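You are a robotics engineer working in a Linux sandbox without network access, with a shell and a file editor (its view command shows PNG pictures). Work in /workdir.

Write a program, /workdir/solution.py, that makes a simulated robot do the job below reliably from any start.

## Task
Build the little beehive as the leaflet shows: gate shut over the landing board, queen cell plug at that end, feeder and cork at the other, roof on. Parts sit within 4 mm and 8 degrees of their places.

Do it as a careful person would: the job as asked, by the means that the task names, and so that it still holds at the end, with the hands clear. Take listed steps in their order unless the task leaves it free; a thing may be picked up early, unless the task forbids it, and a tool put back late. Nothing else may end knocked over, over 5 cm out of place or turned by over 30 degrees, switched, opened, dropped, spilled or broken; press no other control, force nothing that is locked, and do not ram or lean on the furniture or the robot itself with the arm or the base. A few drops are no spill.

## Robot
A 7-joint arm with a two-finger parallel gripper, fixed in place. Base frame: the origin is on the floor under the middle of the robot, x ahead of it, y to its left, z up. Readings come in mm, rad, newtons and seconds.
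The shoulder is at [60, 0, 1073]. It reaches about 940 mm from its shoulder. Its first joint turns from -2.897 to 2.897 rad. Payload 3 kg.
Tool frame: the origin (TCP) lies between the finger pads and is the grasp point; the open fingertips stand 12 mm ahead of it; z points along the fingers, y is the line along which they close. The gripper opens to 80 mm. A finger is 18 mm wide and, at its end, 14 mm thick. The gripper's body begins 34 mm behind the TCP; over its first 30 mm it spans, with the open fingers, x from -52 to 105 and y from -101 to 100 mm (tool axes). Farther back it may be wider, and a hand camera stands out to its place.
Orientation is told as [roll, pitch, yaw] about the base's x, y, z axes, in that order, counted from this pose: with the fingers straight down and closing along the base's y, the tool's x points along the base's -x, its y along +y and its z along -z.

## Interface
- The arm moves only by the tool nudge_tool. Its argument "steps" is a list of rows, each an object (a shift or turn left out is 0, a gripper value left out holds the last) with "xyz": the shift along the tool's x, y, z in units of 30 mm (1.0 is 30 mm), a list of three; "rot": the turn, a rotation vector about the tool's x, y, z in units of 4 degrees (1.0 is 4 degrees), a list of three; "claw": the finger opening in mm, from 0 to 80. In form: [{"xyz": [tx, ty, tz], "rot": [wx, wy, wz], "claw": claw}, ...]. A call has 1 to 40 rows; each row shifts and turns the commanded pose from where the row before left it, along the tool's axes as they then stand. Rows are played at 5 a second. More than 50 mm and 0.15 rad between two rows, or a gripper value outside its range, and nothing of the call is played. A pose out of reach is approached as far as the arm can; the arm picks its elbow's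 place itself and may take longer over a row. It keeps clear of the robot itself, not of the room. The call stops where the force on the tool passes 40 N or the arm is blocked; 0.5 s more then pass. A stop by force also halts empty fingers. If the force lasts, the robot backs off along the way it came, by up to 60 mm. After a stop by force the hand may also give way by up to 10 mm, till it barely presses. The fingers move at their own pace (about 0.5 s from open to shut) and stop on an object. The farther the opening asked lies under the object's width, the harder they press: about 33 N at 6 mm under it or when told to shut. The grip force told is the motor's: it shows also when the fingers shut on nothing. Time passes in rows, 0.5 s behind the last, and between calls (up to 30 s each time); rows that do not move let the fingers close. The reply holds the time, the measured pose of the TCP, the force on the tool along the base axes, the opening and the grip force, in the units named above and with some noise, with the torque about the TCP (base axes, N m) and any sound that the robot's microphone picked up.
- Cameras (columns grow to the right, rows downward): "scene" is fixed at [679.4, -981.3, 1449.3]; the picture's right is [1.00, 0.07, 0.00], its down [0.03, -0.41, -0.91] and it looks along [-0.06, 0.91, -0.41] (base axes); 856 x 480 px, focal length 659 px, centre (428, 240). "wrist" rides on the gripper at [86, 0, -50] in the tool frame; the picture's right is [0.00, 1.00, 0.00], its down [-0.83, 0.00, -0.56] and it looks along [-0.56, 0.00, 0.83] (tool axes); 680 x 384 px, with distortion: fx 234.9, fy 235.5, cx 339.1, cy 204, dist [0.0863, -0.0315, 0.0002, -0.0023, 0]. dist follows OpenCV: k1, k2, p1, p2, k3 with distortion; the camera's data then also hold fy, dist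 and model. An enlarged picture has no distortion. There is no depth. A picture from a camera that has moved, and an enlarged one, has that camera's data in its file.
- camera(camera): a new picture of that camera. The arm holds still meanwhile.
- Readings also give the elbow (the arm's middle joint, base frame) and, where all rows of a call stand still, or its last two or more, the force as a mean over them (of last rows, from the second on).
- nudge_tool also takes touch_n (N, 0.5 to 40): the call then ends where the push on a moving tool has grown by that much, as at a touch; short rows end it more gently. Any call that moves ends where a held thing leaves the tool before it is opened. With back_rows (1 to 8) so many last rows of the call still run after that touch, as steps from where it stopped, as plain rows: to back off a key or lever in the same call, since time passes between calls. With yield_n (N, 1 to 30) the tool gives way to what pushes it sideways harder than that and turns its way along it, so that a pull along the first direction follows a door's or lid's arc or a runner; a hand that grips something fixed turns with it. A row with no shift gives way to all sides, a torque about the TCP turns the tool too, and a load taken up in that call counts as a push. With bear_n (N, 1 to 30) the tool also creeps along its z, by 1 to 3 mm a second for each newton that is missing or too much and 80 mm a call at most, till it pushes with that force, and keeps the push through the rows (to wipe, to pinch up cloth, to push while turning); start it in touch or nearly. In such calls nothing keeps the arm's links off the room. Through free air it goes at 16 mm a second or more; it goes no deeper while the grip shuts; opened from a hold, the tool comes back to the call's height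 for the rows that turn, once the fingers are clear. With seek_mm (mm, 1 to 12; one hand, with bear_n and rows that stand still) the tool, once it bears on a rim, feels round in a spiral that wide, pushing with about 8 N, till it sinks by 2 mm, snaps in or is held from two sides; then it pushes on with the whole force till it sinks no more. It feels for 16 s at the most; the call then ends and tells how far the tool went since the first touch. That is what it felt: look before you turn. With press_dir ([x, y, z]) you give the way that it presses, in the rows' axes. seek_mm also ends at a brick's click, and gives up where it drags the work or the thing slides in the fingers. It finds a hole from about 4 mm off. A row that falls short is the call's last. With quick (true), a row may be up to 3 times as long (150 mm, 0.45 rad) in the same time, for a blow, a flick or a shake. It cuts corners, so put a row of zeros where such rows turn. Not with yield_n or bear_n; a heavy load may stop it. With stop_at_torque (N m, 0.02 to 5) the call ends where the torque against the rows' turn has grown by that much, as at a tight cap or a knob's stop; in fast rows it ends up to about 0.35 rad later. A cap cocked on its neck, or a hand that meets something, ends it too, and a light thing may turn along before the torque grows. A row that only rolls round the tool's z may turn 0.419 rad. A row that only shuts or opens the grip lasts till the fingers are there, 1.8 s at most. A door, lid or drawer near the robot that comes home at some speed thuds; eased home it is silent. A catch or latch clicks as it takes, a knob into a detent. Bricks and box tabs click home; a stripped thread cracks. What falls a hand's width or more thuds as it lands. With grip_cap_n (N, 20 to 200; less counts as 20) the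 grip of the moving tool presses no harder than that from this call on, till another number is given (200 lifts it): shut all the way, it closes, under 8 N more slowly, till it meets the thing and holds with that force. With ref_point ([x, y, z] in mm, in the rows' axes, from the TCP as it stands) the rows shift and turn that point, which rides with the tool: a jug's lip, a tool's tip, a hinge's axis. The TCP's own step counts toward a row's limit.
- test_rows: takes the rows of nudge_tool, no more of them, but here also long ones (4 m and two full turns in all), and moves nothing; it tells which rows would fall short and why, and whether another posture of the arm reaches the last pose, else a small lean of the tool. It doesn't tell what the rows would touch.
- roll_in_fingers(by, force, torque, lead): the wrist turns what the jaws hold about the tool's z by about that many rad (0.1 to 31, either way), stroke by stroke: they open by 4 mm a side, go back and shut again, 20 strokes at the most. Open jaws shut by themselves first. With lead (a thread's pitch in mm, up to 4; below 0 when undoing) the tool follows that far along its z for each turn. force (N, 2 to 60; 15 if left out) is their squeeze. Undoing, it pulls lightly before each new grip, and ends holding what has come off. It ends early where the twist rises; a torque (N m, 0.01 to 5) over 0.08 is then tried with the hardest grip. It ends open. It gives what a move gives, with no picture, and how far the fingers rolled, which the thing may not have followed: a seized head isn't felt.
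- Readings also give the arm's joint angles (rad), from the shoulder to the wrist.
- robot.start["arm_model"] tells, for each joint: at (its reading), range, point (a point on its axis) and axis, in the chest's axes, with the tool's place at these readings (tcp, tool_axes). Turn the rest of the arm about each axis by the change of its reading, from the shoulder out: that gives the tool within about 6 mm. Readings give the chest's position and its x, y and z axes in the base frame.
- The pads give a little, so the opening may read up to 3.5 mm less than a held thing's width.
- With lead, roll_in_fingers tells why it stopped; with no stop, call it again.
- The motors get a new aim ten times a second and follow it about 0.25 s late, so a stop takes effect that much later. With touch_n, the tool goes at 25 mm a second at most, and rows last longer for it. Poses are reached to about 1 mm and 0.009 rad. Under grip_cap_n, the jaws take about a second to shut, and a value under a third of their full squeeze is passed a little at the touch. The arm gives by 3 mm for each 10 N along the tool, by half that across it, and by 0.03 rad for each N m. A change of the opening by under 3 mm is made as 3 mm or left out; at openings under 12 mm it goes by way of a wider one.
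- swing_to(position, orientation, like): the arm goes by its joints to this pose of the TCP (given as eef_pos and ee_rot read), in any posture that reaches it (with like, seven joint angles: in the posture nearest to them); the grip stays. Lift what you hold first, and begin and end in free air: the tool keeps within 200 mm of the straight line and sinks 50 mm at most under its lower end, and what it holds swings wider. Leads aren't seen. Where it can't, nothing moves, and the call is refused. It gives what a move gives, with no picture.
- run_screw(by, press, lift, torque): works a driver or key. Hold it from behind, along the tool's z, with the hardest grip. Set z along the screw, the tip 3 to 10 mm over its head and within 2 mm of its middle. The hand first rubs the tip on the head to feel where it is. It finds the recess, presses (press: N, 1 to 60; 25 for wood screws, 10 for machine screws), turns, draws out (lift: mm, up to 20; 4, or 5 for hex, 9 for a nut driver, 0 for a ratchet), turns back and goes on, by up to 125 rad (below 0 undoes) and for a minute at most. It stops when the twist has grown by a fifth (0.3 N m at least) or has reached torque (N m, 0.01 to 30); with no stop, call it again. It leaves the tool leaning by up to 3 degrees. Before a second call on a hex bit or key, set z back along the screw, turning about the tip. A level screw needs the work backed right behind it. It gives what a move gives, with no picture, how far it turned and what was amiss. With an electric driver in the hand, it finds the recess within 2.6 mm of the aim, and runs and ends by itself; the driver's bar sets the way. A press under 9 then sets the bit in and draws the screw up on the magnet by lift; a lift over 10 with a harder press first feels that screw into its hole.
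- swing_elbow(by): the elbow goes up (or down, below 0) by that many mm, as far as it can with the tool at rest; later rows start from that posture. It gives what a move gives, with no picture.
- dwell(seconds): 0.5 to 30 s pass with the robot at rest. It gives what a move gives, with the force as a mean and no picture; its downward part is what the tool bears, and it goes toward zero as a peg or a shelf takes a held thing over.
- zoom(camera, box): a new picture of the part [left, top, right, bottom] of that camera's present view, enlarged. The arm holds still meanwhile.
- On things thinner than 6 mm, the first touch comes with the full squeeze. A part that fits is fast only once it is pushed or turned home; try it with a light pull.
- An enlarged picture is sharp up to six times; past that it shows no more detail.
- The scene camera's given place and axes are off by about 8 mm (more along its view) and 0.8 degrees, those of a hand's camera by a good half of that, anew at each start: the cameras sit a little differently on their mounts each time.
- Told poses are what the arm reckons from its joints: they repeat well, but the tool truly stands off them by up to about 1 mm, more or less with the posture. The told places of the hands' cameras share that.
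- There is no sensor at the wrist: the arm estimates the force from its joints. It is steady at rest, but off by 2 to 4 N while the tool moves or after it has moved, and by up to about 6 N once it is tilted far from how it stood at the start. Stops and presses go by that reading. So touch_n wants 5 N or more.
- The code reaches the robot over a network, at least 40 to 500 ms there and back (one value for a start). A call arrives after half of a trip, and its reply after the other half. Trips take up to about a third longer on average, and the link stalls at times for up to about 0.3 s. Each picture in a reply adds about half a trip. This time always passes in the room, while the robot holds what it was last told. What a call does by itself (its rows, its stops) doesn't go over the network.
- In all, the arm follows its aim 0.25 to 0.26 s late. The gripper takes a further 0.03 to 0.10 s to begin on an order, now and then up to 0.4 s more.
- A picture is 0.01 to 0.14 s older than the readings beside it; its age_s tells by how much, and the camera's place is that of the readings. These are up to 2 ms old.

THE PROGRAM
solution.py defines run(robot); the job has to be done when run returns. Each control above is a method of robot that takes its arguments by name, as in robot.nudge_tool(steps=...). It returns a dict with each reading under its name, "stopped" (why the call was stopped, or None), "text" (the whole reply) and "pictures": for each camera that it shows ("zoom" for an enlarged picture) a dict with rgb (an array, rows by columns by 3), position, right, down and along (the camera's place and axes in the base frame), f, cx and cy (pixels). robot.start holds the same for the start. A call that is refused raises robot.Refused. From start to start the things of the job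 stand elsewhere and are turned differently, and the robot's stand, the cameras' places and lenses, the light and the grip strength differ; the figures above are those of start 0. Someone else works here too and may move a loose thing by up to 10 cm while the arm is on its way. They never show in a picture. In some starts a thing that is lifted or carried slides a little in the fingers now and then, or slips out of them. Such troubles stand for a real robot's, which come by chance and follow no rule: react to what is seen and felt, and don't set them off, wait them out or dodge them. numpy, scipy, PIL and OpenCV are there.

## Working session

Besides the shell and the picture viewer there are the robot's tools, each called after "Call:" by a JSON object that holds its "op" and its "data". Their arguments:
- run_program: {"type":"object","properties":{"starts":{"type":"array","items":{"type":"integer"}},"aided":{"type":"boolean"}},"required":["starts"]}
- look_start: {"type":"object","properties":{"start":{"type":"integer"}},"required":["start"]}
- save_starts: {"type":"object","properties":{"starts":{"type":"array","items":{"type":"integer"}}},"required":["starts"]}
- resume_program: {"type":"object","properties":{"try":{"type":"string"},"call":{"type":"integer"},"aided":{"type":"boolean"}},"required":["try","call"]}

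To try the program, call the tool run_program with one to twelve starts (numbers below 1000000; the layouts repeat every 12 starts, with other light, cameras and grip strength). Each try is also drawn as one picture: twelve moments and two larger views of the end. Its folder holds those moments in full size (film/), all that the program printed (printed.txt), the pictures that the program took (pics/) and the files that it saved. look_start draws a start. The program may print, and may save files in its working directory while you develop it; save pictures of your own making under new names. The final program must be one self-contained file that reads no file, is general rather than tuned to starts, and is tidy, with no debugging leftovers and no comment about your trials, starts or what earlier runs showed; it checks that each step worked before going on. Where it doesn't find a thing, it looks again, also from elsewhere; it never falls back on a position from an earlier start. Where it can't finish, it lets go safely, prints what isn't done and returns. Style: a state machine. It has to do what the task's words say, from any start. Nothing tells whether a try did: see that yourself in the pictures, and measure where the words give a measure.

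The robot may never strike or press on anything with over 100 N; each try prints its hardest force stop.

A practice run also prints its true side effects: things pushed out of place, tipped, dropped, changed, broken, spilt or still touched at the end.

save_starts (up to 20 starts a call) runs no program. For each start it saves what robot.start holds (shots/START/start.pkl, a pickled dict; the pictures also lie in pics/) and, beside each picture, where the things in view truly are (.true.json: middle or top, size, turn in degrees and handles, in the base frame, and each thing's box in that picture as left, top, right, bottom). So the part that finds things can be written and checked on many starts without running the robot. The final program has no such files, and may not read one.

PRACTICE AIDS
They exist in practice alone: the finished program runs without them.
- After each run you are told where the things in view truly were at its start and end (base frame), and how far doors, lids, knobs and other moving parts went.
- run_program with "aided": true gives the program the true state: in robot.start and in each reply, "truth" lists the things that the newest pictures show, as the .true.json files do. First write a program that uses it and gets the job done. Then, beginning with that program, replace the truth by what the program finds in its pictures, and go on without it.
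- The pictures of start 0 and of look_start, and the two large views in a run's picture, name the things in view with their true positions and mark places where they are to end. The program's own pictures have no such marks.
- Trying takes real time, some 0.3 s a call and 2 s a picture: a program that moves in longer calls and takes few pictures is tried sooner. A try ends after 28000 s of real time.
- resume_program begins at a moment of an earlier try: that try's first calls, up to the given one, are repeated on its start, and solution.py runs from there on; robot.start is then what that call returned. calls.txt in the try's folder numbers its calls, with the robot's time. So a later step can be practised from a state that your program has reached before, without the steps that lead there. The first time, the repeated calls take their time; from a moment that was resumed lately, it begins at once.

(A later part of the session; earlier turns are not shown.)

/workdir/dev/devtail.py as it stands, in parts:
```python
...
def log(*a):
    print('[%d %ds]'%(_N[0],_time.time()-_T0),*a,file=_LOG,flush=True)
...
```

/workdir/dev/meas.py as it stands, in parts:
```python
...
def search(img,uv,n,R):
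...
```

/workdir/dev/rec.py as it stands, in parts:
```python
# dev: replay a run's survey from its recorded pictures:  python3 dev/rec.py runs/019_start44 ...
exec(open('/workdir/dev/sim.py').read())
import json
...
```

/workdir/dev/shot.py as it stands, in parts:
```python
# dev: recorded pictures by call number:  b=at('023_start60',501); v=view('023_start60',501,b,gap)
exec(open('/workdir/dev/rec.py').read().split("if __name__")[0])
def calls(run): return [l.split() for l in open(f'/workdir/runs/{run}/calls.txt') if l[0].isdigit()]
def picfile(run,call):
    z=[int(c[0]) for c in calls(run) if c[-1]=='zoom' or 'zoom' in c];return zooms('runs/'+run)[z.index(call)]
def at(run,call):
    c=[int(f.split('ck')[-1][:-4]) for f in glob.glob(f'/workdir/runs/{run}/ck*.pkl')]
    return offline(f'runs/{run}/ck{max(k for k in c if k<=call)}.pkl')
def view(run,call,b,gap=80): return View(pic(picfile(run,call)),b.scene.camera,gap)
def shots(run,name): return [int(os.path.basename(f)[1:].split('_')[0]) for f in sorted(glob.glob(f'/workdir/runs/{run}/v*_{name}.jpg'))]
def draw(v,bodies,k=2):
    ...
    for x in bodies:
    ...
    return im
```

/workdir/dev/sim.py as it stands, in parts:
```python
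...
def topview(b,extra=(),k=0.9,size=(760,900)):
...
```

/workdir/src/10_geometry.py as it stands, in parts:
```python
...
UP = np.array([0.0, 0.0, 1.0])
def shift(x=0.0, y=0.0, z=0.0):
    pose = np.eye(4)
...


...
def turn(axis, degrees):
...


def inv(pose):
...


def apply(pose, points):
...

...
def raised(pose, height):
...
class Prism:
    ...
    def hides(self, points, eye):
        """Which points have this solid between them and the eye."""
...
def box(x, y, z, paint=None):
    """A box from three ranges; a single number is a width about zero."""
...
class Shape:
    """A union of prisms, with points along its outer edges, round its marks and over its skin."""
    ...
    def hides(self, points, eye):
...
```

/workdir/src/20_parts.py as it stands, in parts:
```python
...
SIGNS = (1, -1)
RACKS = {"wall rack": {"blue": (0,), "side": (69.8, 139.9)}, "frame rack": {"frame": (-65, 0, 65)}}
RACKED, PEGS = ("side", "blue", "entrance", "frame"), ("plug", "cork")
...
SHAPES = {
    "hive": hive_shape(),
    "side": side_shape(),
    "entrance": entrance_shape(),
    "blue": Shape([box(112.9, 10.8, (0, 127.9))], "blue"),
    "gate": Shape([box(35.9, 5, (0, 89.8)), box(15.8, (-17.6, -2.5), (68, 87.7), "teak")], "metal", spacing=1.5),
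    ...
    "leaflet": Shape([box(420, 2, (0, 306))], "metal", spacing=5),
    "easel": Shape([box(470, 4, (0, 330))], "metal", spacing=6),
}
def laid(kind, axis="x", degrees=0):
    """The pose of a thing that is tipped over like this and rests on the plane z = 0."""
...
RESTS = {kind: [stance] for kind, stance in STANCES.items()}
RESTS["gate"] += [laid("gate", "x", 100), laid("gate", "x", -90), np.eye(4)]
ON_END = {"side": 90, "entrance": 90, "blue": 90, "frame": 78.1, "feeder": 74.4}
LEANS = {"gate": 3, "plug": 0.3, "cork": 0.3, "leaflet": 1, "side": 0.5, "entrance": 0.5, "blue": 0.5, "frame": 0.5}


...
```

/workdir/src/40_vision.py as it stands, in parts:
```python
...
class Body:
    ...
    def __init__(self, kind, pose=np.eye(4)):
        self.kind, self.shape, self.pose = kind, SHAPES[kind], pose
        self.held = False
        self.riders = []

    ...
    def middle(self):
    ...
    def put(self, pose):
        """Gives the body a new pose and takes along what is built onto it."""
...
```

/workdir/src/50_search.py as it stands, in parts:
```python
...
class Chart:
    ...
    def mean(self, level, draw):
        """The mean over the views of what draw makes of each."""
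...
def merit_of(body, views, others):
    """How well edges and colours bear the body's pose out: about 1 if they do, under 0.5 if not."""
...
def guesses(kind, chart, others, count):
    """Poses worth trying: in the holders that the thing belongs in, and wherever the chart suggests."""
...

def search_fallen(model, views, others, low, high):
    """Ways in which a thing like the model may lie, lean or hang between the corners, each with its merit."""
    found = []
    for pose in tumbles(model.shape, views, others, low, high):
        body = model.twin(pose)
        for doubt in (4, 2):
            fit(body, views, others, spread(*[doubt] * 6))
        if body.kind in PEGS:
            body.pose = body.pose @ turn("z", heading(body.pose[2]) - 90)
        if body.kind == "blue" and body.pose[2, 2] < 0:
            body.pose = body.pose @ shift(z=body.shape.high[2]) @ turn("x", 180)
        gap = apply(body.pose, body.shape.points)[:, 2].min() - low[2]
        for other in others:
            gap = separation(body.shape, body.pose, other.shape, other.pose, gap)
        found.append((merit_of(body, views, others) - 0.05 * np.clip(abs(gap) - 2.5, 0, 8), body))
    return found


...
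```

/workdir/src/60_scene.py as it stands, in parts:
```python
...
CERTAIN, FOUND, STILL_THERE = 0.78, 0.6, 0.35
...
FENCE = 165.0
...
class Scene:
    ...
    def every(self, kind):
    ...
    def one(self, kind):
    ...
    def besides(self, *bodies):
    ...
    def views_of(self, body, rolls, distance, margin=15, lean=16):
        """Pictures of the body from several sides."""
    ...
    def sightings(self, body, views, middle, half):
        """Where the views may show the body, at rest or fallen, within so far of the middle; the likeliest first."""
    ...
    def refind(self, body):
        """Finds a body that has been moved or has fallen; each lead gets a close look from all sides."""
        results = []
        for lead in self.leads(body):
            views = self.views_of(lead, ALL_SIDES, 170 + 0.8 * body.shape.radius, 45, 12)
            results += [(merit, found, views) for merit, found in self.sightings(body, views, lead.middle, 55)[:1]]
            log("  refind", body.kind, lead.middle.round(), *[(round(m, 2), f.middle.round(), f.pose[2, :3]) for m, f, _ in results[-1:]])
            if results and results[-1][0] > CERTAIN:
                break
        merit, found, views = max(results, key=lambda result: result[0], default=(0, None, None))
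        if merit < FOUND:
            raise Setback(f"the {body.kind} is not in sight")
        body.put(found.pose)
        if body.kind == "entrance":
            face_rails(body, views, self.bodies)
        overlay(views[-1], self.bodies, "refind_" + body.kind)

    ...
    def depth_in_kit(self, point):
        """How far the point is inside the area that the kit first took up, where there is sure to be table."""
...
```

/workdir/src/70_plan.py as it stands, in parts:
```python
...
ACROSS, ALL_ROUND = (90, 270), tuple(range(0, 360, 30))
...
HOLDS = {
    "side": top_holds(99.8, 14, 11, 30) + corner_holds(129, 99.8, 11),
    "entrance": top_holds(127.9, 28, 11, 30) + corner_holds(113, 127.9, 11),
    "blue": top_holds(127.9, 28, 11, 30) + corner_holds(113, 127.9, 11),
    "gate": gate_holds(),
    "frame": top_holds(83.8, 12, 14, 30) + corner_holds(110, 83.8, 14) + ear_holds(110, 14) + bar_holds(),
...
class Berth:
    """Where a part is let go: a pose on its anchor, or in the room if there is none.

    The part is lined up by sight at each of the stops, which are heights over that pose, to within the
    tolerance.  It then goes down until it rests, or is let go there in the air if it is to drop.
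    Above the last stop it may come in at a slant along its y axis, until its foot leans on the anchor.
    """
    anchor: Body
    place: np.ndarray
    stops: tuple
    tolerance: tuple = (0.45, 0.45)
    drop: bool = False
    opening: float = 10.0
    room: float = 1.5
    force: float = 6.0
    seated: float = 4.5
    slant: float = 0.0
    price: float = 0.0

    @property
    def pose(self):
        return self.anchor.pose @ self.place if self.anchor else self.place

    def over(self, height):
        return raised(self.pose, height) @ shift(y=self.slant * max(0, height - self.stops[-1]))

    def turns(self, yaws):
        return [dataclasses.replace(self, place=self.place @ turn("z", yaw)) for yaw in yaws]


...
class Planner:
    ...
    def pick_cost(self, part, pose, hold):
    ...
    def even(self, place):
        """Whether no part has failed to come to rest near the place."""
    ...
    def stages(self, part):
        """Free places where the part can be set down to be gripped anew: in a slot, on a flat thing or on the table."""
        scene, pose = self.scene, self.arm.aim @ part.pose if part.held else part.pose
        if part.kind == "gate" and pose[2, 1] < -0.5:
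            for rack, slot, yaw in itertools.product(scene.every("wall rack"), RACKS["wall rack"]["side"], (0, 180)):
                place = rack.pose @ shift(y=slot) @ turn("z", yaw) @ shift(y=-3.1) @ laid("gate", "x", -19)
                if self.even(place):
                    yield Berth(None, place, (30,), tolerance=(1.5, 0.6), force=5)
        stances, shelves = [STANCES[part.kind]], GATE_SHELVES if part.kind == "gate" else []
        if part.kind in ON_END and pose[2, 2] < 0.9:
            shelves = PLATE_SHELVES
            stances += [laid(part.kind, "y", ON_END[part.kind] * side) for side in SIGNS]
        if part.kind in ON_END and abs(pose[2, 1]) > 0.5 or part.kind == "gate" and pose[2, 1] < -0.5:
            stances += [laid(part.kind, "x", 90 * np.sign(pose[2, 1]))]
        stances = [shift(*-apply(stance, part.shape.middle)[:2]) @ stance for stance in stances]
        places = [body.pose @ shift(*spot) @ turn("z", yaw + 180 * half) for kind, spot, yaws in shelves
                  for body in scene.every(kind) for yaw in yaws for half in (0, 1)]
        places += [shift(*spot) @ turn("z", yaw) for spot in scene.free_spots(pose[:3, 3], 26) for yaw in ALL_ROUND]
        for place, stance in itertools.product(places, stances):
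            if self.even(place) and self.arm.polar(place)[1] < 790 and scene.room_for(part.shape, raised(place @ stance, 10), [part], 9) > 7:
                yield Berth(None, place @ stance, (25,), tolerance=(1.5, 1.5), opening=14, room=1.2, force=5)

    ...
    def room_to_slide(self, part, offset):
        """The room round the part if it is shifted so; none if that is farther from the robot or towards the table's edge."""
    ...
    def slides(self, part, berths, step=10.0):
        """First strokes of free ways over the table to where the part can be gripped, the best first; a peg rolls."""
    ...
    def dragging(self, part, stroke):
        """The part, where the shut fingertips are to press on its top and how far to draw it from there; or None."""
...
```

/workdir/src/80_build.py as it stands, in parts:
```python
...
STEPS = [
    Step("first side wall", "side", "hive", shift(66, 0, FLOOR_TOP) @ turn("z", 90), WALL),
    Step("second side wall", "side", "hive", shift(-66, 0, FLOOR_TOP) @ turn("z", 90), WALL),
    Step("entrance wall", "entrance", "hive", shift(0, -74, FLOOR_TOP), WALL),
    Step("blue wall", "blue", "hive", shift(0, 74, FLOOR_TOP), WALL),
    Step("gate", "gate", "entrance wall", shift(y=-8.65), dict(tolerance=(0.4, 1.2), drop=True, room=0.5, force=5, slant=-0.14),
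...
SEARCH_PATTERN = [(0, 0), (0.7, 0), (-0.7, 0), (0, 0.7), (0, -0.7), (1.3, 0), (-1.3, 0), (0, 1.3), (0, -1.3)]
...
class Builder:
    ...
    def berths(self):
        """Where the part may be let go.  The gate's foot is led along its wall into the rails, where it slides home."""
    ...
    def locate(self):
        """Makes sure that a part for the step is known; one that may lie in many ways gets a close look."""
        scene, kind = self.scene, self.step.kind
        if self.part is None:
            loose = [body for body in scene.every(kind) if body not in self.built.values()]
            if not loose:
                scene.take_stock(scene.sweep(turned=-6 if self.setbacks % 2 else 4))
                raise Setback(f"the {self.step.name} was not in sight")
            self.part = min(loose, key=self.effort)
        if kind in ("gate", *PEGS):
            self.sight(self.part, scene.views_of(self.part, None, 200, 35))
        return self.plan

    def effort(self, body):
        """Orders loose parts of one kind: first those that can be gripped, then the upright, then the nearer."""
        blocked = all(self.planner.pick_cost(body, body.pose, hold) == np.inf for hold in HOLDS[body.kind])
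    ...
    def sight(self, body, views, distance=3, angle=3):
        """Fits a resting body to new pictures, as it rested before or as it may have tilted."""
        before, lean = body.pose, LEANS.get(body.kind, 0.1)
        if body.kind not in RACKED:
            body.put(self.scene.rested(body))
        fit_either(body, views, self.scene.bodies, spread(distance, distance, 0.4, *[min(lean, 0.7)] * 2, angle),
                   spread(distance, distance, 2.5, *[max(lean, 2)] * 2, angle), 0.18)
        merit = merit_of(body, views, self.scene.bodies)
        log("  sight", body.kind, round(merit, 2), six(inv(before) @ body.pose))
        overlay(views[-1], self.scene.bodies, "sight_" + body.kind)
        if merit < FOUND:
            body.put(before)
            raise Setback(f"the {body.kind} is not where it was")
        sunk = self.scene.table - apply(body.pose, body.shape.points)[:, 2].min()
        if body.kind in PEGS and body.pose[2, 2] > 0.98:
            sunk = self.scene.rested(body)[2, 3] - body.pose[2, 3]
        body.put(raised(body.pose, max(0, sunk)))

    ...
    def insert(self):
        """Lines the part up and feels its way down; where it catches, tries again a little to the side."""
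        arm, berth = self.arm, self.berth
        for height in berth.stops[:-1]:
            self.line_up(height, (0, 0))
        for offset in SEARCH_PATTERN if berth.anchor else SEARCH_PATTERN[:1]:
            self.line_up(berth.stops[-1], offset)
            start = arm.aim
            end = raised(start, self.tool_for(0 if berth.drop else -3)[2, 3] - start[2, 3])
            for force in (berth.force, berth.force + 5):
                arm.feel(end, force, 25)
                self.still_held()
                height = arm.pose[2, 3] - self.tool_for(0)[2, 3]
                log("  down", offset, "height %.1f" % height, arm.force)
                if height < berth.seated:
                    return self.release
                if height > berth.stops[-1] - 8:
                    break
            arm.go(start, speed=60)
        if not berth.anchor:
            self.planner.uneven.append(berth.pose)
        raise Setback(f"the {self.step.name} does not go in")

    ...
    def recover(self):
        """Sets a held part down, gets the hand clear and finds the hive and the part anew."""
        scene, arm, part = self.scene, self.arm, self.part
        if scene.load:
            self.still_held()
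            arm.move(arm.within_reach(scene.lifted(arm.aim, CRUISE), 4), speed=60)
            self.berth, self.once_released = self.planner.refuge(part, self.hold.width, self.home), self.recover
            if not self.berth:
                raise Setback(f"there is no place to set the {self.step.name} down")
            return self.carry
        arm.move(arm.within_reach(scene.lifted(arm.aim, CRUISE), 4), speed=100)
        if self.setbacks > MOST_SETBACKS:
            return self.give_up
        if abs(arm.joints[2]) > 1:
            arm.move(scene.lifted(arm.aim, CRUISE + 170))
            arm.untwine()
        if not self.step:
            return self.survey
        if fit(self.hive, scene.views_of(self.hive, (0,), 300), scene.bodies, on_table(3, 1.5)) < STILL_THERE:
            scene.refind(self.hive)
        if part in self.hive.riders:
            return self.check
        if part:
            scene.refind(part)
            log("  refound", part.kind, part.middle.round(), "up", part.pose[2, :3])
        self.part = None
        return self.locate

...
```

View /tmp/m.png

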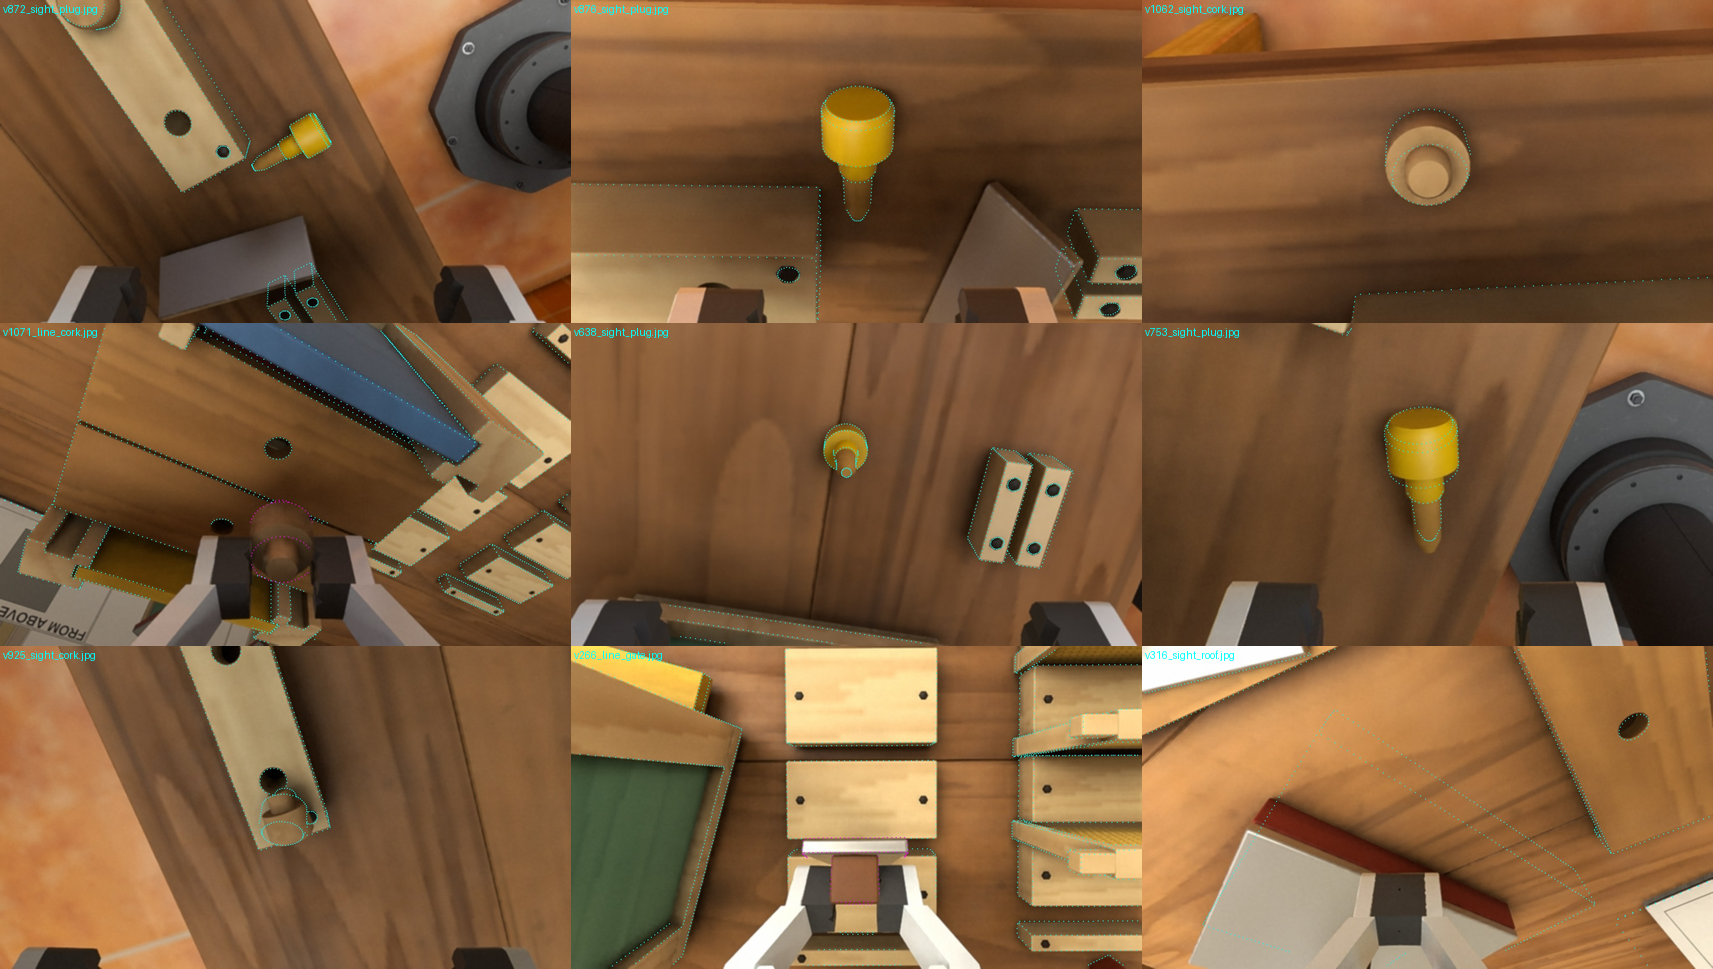

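```bash
cd /workdir; export OMP_NUM_THREADS=1; cat > /tmp/e.py <<'E'
import sys; sys.path.insert(0,'/workdir/dev'); from ed import sub
sub('20_','''    "easel": Shape([box(470, 4, (0, 330))], "metal", spacing=6),''','''    "easel": Shape([box(470, (-2, 22), (0, 330))], "metal", spacing=6),''')
sub('20_','''RESTS["gate"] += [laid("gate", "x", 100), laid("gate", "x", -90), np.eye(4)]
''','''RESTS["gate"] += [laid("gate", "x", 100), laid("gate", "x", -90), np.eye(4)]
RESTS["plug"] += [laid("plug", "x", angle) for angle in (76.3, 180)]
RESTS["cork"] += [laid("cork", "x", angle) for angle in (0, 55, 180)]
''')
sub('50_','''def search_fallen(''','''def uncovered(body, others):
    """The share of the body that has nothing over it."""
    points, sky = apply(body.pose, body.shape.points[::5]), body.middle + 2000 * UP
    return 1 - np.any([other.shape.hides(apply(inv(other.pose), points), apply(inv(other.pose), sky)) for other in others], 0).mean()


def search_fallen(''')
sub('50_','''        found.append((merit_of(body, views, others) - 0.05 * np.clip(abs(gap) - 2.5, 0, 8), body))''',
'''        merit = merit_of(body, views, others) * min(1, uncovered(body, others) / 0.7)
        found.append((merit - 0.05 * np.clip(abs(gap) - 2.5, 0, 8), body))''')
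sub('40_','''        self.held = False
        self.riders''','''        self.held = self.lost = False
        self.riders''')
sub('60_','''        body.put(found.pose)
''','''        body.put(found.pose)
        body.lost = False
''')
sub('80_','''        if merit < FOUND:
            body.put(before)
''','''        if merit < (FOUND - 0.12 if body.kind in PEGS and len(views) == 1 else FOUND):
            body.put(before)
            body.lost = True
''')
sub('80_','''        if part:
            scene.refind(part)
            log("  refound", part.kind, part.middle.round(), "up", part.pose[2, :3])
''','''        for body in [body for body in scene.bodies if body.lost] or [part] * bool(part):
            scene.refind(body)
            log("  refound", body.kind, body.middle.round(), "up", body.pose[2, :3])
''')
sub('80_','''            self.sight(self.part, scene.views_of(self.part, None, 200, 35))
''','''            self.sight(self.part, scene.views_of(self.part, None, 200, 35))
        if kind in PEGS and self.part.pose[2, 2] < -0.9:
            self.part.pose = min((self.part.pose @ turn("z", yaw) for yaw in ALL_ROUND),
                                 key=lambda pose: min(self.planner.pick_cost(self.part, pose, hold) for hold in HOLDS[kind]))
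''')
sub('70_','''    slant: float = 0.0
''','''    slant: float = 0.0
    search: tuple = ((0, 0),)
''')
sub('70_','''shift(y=-3.1) @ laid("gate", "x", -19)
                if self.even(place):
                    yield Berth(None, place, (30,), tolerance=(1.5, 0.6), force=5)''','''shift(y=-2.8) @ laid("gate", "x", -17)
                if self.even(place):
                    yield Berth(None, place, (30,), (3, 2), force=5, seated=9, search=[(0, y) for y in (0, 4, -4, 8, -8)])''')
sub('80_','''SEARCH_PATTERN if berth.anchor else SEARCH_PATTERN[:1]:''','''SEARCH_PATTERN if berth.anchor else berth.search:''')
E
python3 /tmp/e.py; grep -n "def zooms\|def pic" -A3 dev/rec.py | head; cat > dev/refind.py <<'E'
# replay the looks of a refind:  python3 dev/refind.py RUN kind call:n:x,y,z:half ...
exec(open('/workdir/dev/shot.py').read())
def before(run,call,n,b):
    z=[int(c[0]) for c in calls(run) if 'zoom' in c and int(c[0])<=call][-n:];return [view(run,c,b) for c in z]
def show(b,body,views,res,k=.5):
    keep=body.pose;body.pose=res.pose;ims=[cv2.resize(draw(v,[body]+b.scene.besides(body)),None,fx=k,fy=k) for v in views];body.pose=keep;return ims
if __name__=='__main__':
    run,kind=sys.argv[1:3];ims=[]
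    for spec in sys.argv[3:]:
        call,n,mid,half=spec.split(':');b=at(run,int(call));sc=b.scene;body=[x for x in sc.every(kind) if x not in b.built.values()][0]
        vs=before(run,int(call),int(n),b);t0=time.time()
        res=sc.sightings(body,vs,np.array(eval(mid),float),int(half))
        print(run,spec,'%.0fs'%(time.time()-t0),*['%.2f %s %s'%(m,f.middle.round(),f.pose[2,:3].round(2)) for m,f in res[:4]],sep=' | ')
        ims+=show(b,body,vs[:4],res[0][1])
    ims+=[ims[0]*0]*(-len(ims)%4)
    cv2.imwrite('/tmp/m.png',np.vstack([np.hstack(ims[k:k+4]) for k in range(0,len(ims),4)])[...,::-1])
E
grep -h "refind cork" runs/028_start19/log.txt | sed 's/np.float64//g;s/array//g;s/  */ /g' | head -7; grep -A1 "INJECT cork" runs/028_start19/log.txt | head -1; grep zoom runs/028_start19/calls.txt | awk '$1>1208 && $1<1250 {printf $1" "}'; echo; grep zoom runs/028_start15/calls.txt | awk '$1>169 && $1<200 {printf $1" "}'; echo;  grep zoom runs/028_start12/calls.txt | awk '$1>238 && $1<262 {printf $1" "}'
```

```text
5:def pic(path):
6-    d=json.load(open(path[:-4]+'.json'));d['rgb']=np.array(_Im.open(path).convert('RGB'));return d
7:def zooms(d): return sorted(glob.glob(os.path.join('/workdir',d,'pics/*_zoom.png')),key=lambda f:int(os.path.basename(f).split('_')[0]))
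8-def first_ck(d):
9-    c=sorted(glob.glob(os.path.join('/workdir',d,'ck*.pkl')),key=lambda f:int(f.split('ck')[-1][:-4]));return c[0] if c else None
10-def replay(d):
[1232 3377s] refind cork [560. 180. 815.] ((0.5), ([553., 206., 748.]), ([ 0. , 0.96, -0.27]))
[1265 3533s] refind cork [487. 326. 750.] ((0.47), ([472., 283., 753.]), ([ 0. , 0.9 , -0.43]))
[1275 3591s] refind cork [577. 240. 884.] ((0.36), ([546., 229., 870.]), ([ 0. , 0.97, -0.23]))
[1286 3649s] refind cork [668. 23. 749.] (0.3, ([671., 2., 753.]), ([-0., 1., 0.]))
[1306 3745s] refind cork [559. 187. 778.] ((0.49), ([511., 215., 755.]), ([0. , 1. , 0.06]))
[1338 3893s] refind cork [665. 24. 749.] ((0.34), ([681., 31., 748.]), ([-0. , 0.97, -0.26]))
[1347 3948s] refind cork [577. 239. 884.] ((0.35), ([546., 229., 871.]), ([ 0. , 0.97, -0.24]))
[1210 3292s] INJECT cork 1 of 17 low 117
1216 1219 1221 1223 1226 1228 1230 1232 1235 1237 1240 1243 1246 1249 
175 178 180 182 185 187 189 192 195 197 
239 243 246 248 250 253 255 257 260 
```

```bash
cd /workdir; export OMP_NUM_THREADS=1; python3 dev/refind.py 028_start19 cork 1221:3:732,-32,800:220 | cut -c1-250; cp /tmp/m.png /tmp/m1.png; python3 dev/refind.py 028_start15 gate 180:3:676,123,800:220 192:4:827,166,758:55| cut -c1-250;  cp /tmp/m.png /tmp/m2.png; python3 dev/refind.py 028_start12 gate 248:3:600,140,760:220 | cut -c1-250; python3 -c "
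import cv2,numpy as np
cv2.imwrite('/tmp/m.png',np.vstack([cv2.imread(f)[:384] for f in ('/tmp/m1.png','/tmp/m2.png','/tmp/m.png')])[:,:2040])"
```

```text
028_start19 | 1221:3:732,-32,800:220 | 16s | 0.29 [668. -92. 750.] [ 0. -0. -1.] | 0.29 [ 749. -173.  754.] [ 0. -0.  1.] | 0.19 [744. -15. 754.] [ 0.    0.59 -0.81] | 0.06 [650. 167. 743.] [0.   0.96 0.29]
028_start15 | 180:3:676,123,800:220 | 13s | 0.98 [640.  66. 749.] [ 0.02 -1.   -0.01] | 0.63 [789. 150. 792.] [-0.83  0.47 -0.3 ] | 0.62 [832.  92. 790.] [-0.87  0.47 -0.15] | 0.58 [623. 160. 784.] [ 0.01 -0.01  1.  ]
028_start15 | 192:4:827,166,758:55 | 16s | 0.75 [826. 166. 758.] [-0.06  1.    0.01] | 0.49 [862. 111. 754.] [-0.28  0.96 -0.  ] | 0.43 [832.  96. 763.] [-0.93  0.36  0.03] | 0.40 [831. 205. 756.] [-0.2   0.98 -0.01]
028_start12 | 248:3:600,140,760:220 | 13s | 0.52 [739. 175. 794.] [ 0.23  0.67 -0.71] | 0.45 [768. 224. 790.] [ 0.59 -0.61 -0.52] | 0.41 [658.  87. 799.] [ 0.98  0.04 -0.21] | 0.41 [775. 203. 769.] [-0.79 -0.57 -0.25]
```

View /tmp/m.png

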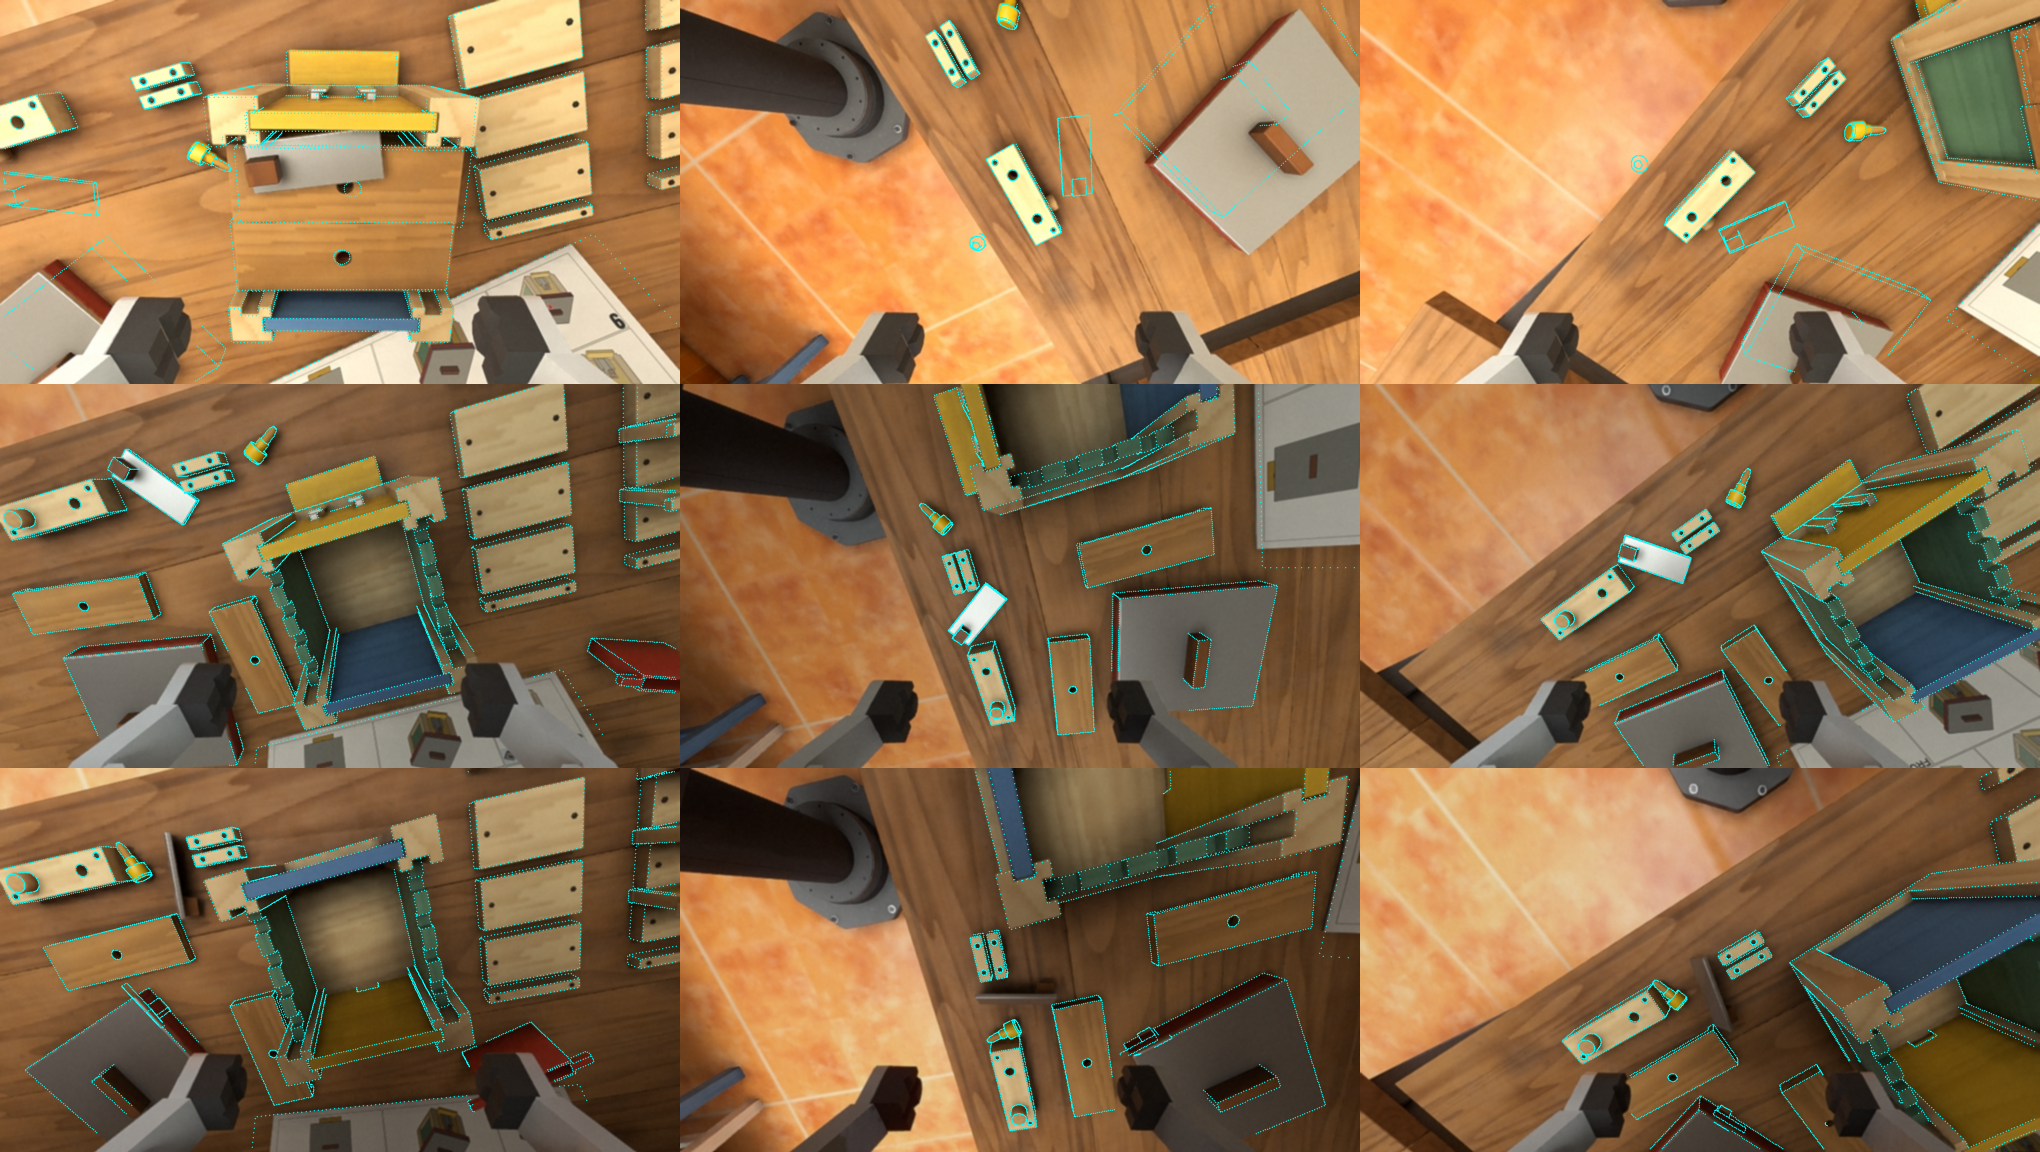

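```bash
cd /workdir; export OMP_NUM_THREADS=1; cat > /tmp/e.py <<'E'
import sys; sys.path.insert(0,'/workdir/dev'); from ed import sub
sub('20_','''def laid(kind, axis="x", degrees=0):
    """The pose of a thing that is tipped over like this and rests on the plane z = 0."""
    return raised(turn(axis, degrees), -apply(turn(axis, degrees), SHAPES[kind].points)[:, 2].min())
''','''def laid(kind, axis="x", degrees=0, spin=0):
    """The pose of a thing that is spun and tipped over like this and rests on the plane z = 0."""
    pose = turn(axis, degrees) @ turn("z", spin)
    return raised(pose, -apply(pose, SHAPES[kind].points)[:, 2].min())
''')
sub('20_','''# How things stand on the table, and how else they may be met.''','''# How things stand on the table, and how else they may come to rest, the more usual ways first.''')
sub('20_','''laid("gate", "x", -90), np.eye(4)]''','''laid("gate", "x", -90), np.eye(4), *(laid("gate", "x", 90, 57 * a) for a in SIGNS)]''')
sub('20_','''ON_END = {''','''USUAL_RESTS = {"gate": 4, "wall rack": 0, "frame rack": 0}
ON_END = {''')
sub('50_','''def guesses(kind, chart, others, count):''','''def guesses(kind, chart, others, count, fallen):''')
sub('50_','''range(0 if kind in RACKS else len(RESTS[kind])):''','''range(len(RESTS[kind]) if fallen else USUAL_RESTS.get(kind, 1)):''')
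sub('50_','''def search(model, chart, others, count=1):''','''def search(model, chart, others, count=1, fallen=False):''')
sub('50_','''guesses(kind, chart, others, count):
        body''','''guesses(kind, chart, others, count, fallen):
        body''')
sub('50_','''        merit = merit_of(body, views, others) * min(1, uncovered(body, others) / 0.7)
        found.append((merit - 0.05 * np.clip(abs(gap) - 2.5, 0, 8), body))''','''        found.append((merit_of(body, views, others) - 0.05 * np.clip(abs(gap) - 2.5, 0, 8), body))''')
sub('60_','''half + 60, self.table), others, 3)''','''half + 60, self.table), others, 3, fallen=True)''')
sub('60_','''        return sorted((pair for pair in found if self.depth_in_kit(pair[1].middle) > -FENCE), key=lambda pair: -pair[0])''',
'''        found = [(merit * min(1, uncovered(other, others) / (0.3 if body.kind in PEGS else 0.7)), other)
                 for merit, other in found if self.depth_in_kit(other.middle) > -FENCE]
        return sorted(found, key=lambda pair: -pair[0])''')
E
python3 /tmp/e.py; (python3 dev/refind.py 028_start12 gate 248:3:600,140,760:220 | cut -c1-250; python3 dev/refind.py 028_start12 cork 1051:4:658,-45,750:55| cut -c1-250;  python3 dev/refind.py 028_start18 gate 186:4:459,253,747:55 247:4:832,416,771:55| cut -c1-250 ) & 
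cat > /tmp/t1.py <<'E'
__name__='x'
exec(open('/workdir/dev/refind.py').read())
exec(open('/workdir/dev/gdry.py').read().split("if __name__")[0].split("\n",2)[2])
run='028_start17';b=at(run,415);sc=b.scene;p=sc.one('feeder');P=b.planner
p.pose=sc.sightings(p,before(run,415,4,b),np.array([419,742,750.]),55)[0][1].pose;b.part=p;b.step=STEPS[8]
pickle.dump(p.pose,open('/tmp/f17.pkl','wb'))
s=P.slides(p,b.berths());print([x.round() for x in s],P.room_to_slide(p,np.zeros(3)),[P.dragging(p,x) is not None for x in s])
cv2.imwrite('/tmp/m2.png',topview(b,[(p.shape,p.pose,(0,0,255),'')],k=.8,size=(600,760)))
E
python3 /tmp/t1.py; wait
```

```text
[] 4.198620781549124 []
028_start12 | 248:3:600,140,760:220 | 15s | 0.93 [607. 130. 751.] [0.86 0.51 0.01] | 0.52 [739. 175. 794.] [ 0.23  0.67 -0.71] | 0.45 [768. 224. 790.] [ 0.59 -0.61 -0.52] | 0.43 [787. 191. 755.] [-0.7   0.71  0.08]
028_start12 | 1051:4:658,-45,750:55 | 13s | 0.00 [665. -78. 756.] [ 0.    0.74 -0.67] | 0.00 [698. -40. 779.] [-0.    0.93  0.37] | -0.02 [679. -84. 754.] [-0.    0.98  0.18] | -0.38 [670. -27. 777.] [ 0.    0.97 -0.24]
028_start18 | 186:4:459,253,747:55 | 20s | 0.75 [450. 245. 743.] [0.04 0.95 0.31] | 0.73 [459. 254. 747.] [0.05 0.95 0.29] | 0.58 [447. 242. 757.] [ 0.05 -0.95 -0.3 ] | 0.54 [447. 241. 757.] [-0.06 -0.95  0.31]
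028_start18 | 247:4:832,416,771:55 | 17s | 0.28 [872. 452. 752.] [ 0.05 -1.   -0.  ] | 0.27 [860. 466. 752.] [ 0.05 -1.   -0.  ] | 0.26 [755. 409. 786.] [ 0.02 -0.03  1.  ] | 0.22 [884. 432. 763.] [ 0.22  0.98 -0.01]
```

View /tmp/m2.png

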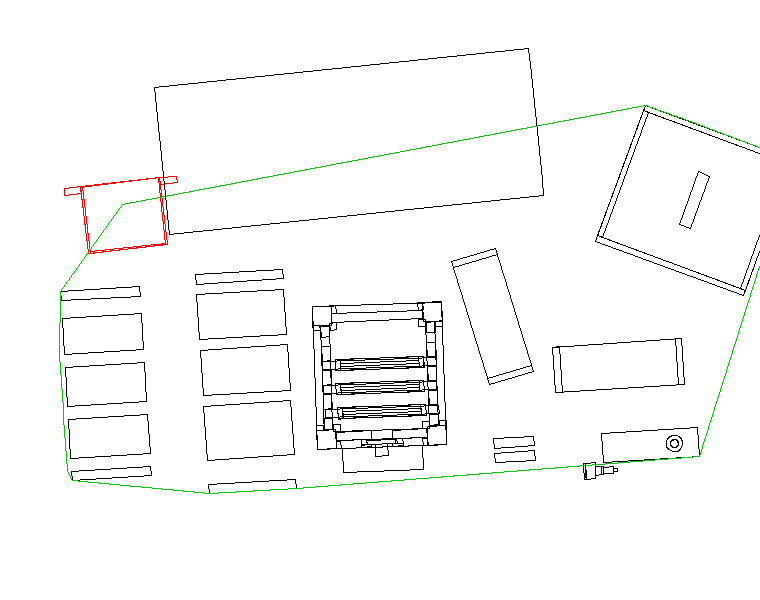

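```bash
cd /workdir; ls; wc -l src/*.py; nproc; free -g
```

```text
__pycache__
dev
inj
lg
lgs
mk
pics
runs
shots
solution.py
src
src_023
src_024
start0
   228 src/10_geometry.py
   136 src/20_parts.py
   176 src/30_arm.py
   292 src/40_vision.py
   297 src/50_search.py
   376 src/60_scene.py
   384 src/70_plan.py
   467 src/80_build.py
  2356 total
2
               total        used        free      shared  buff/cache   available
Mem:               3           0           3           0           0           3
Swap:              0           0           0
```

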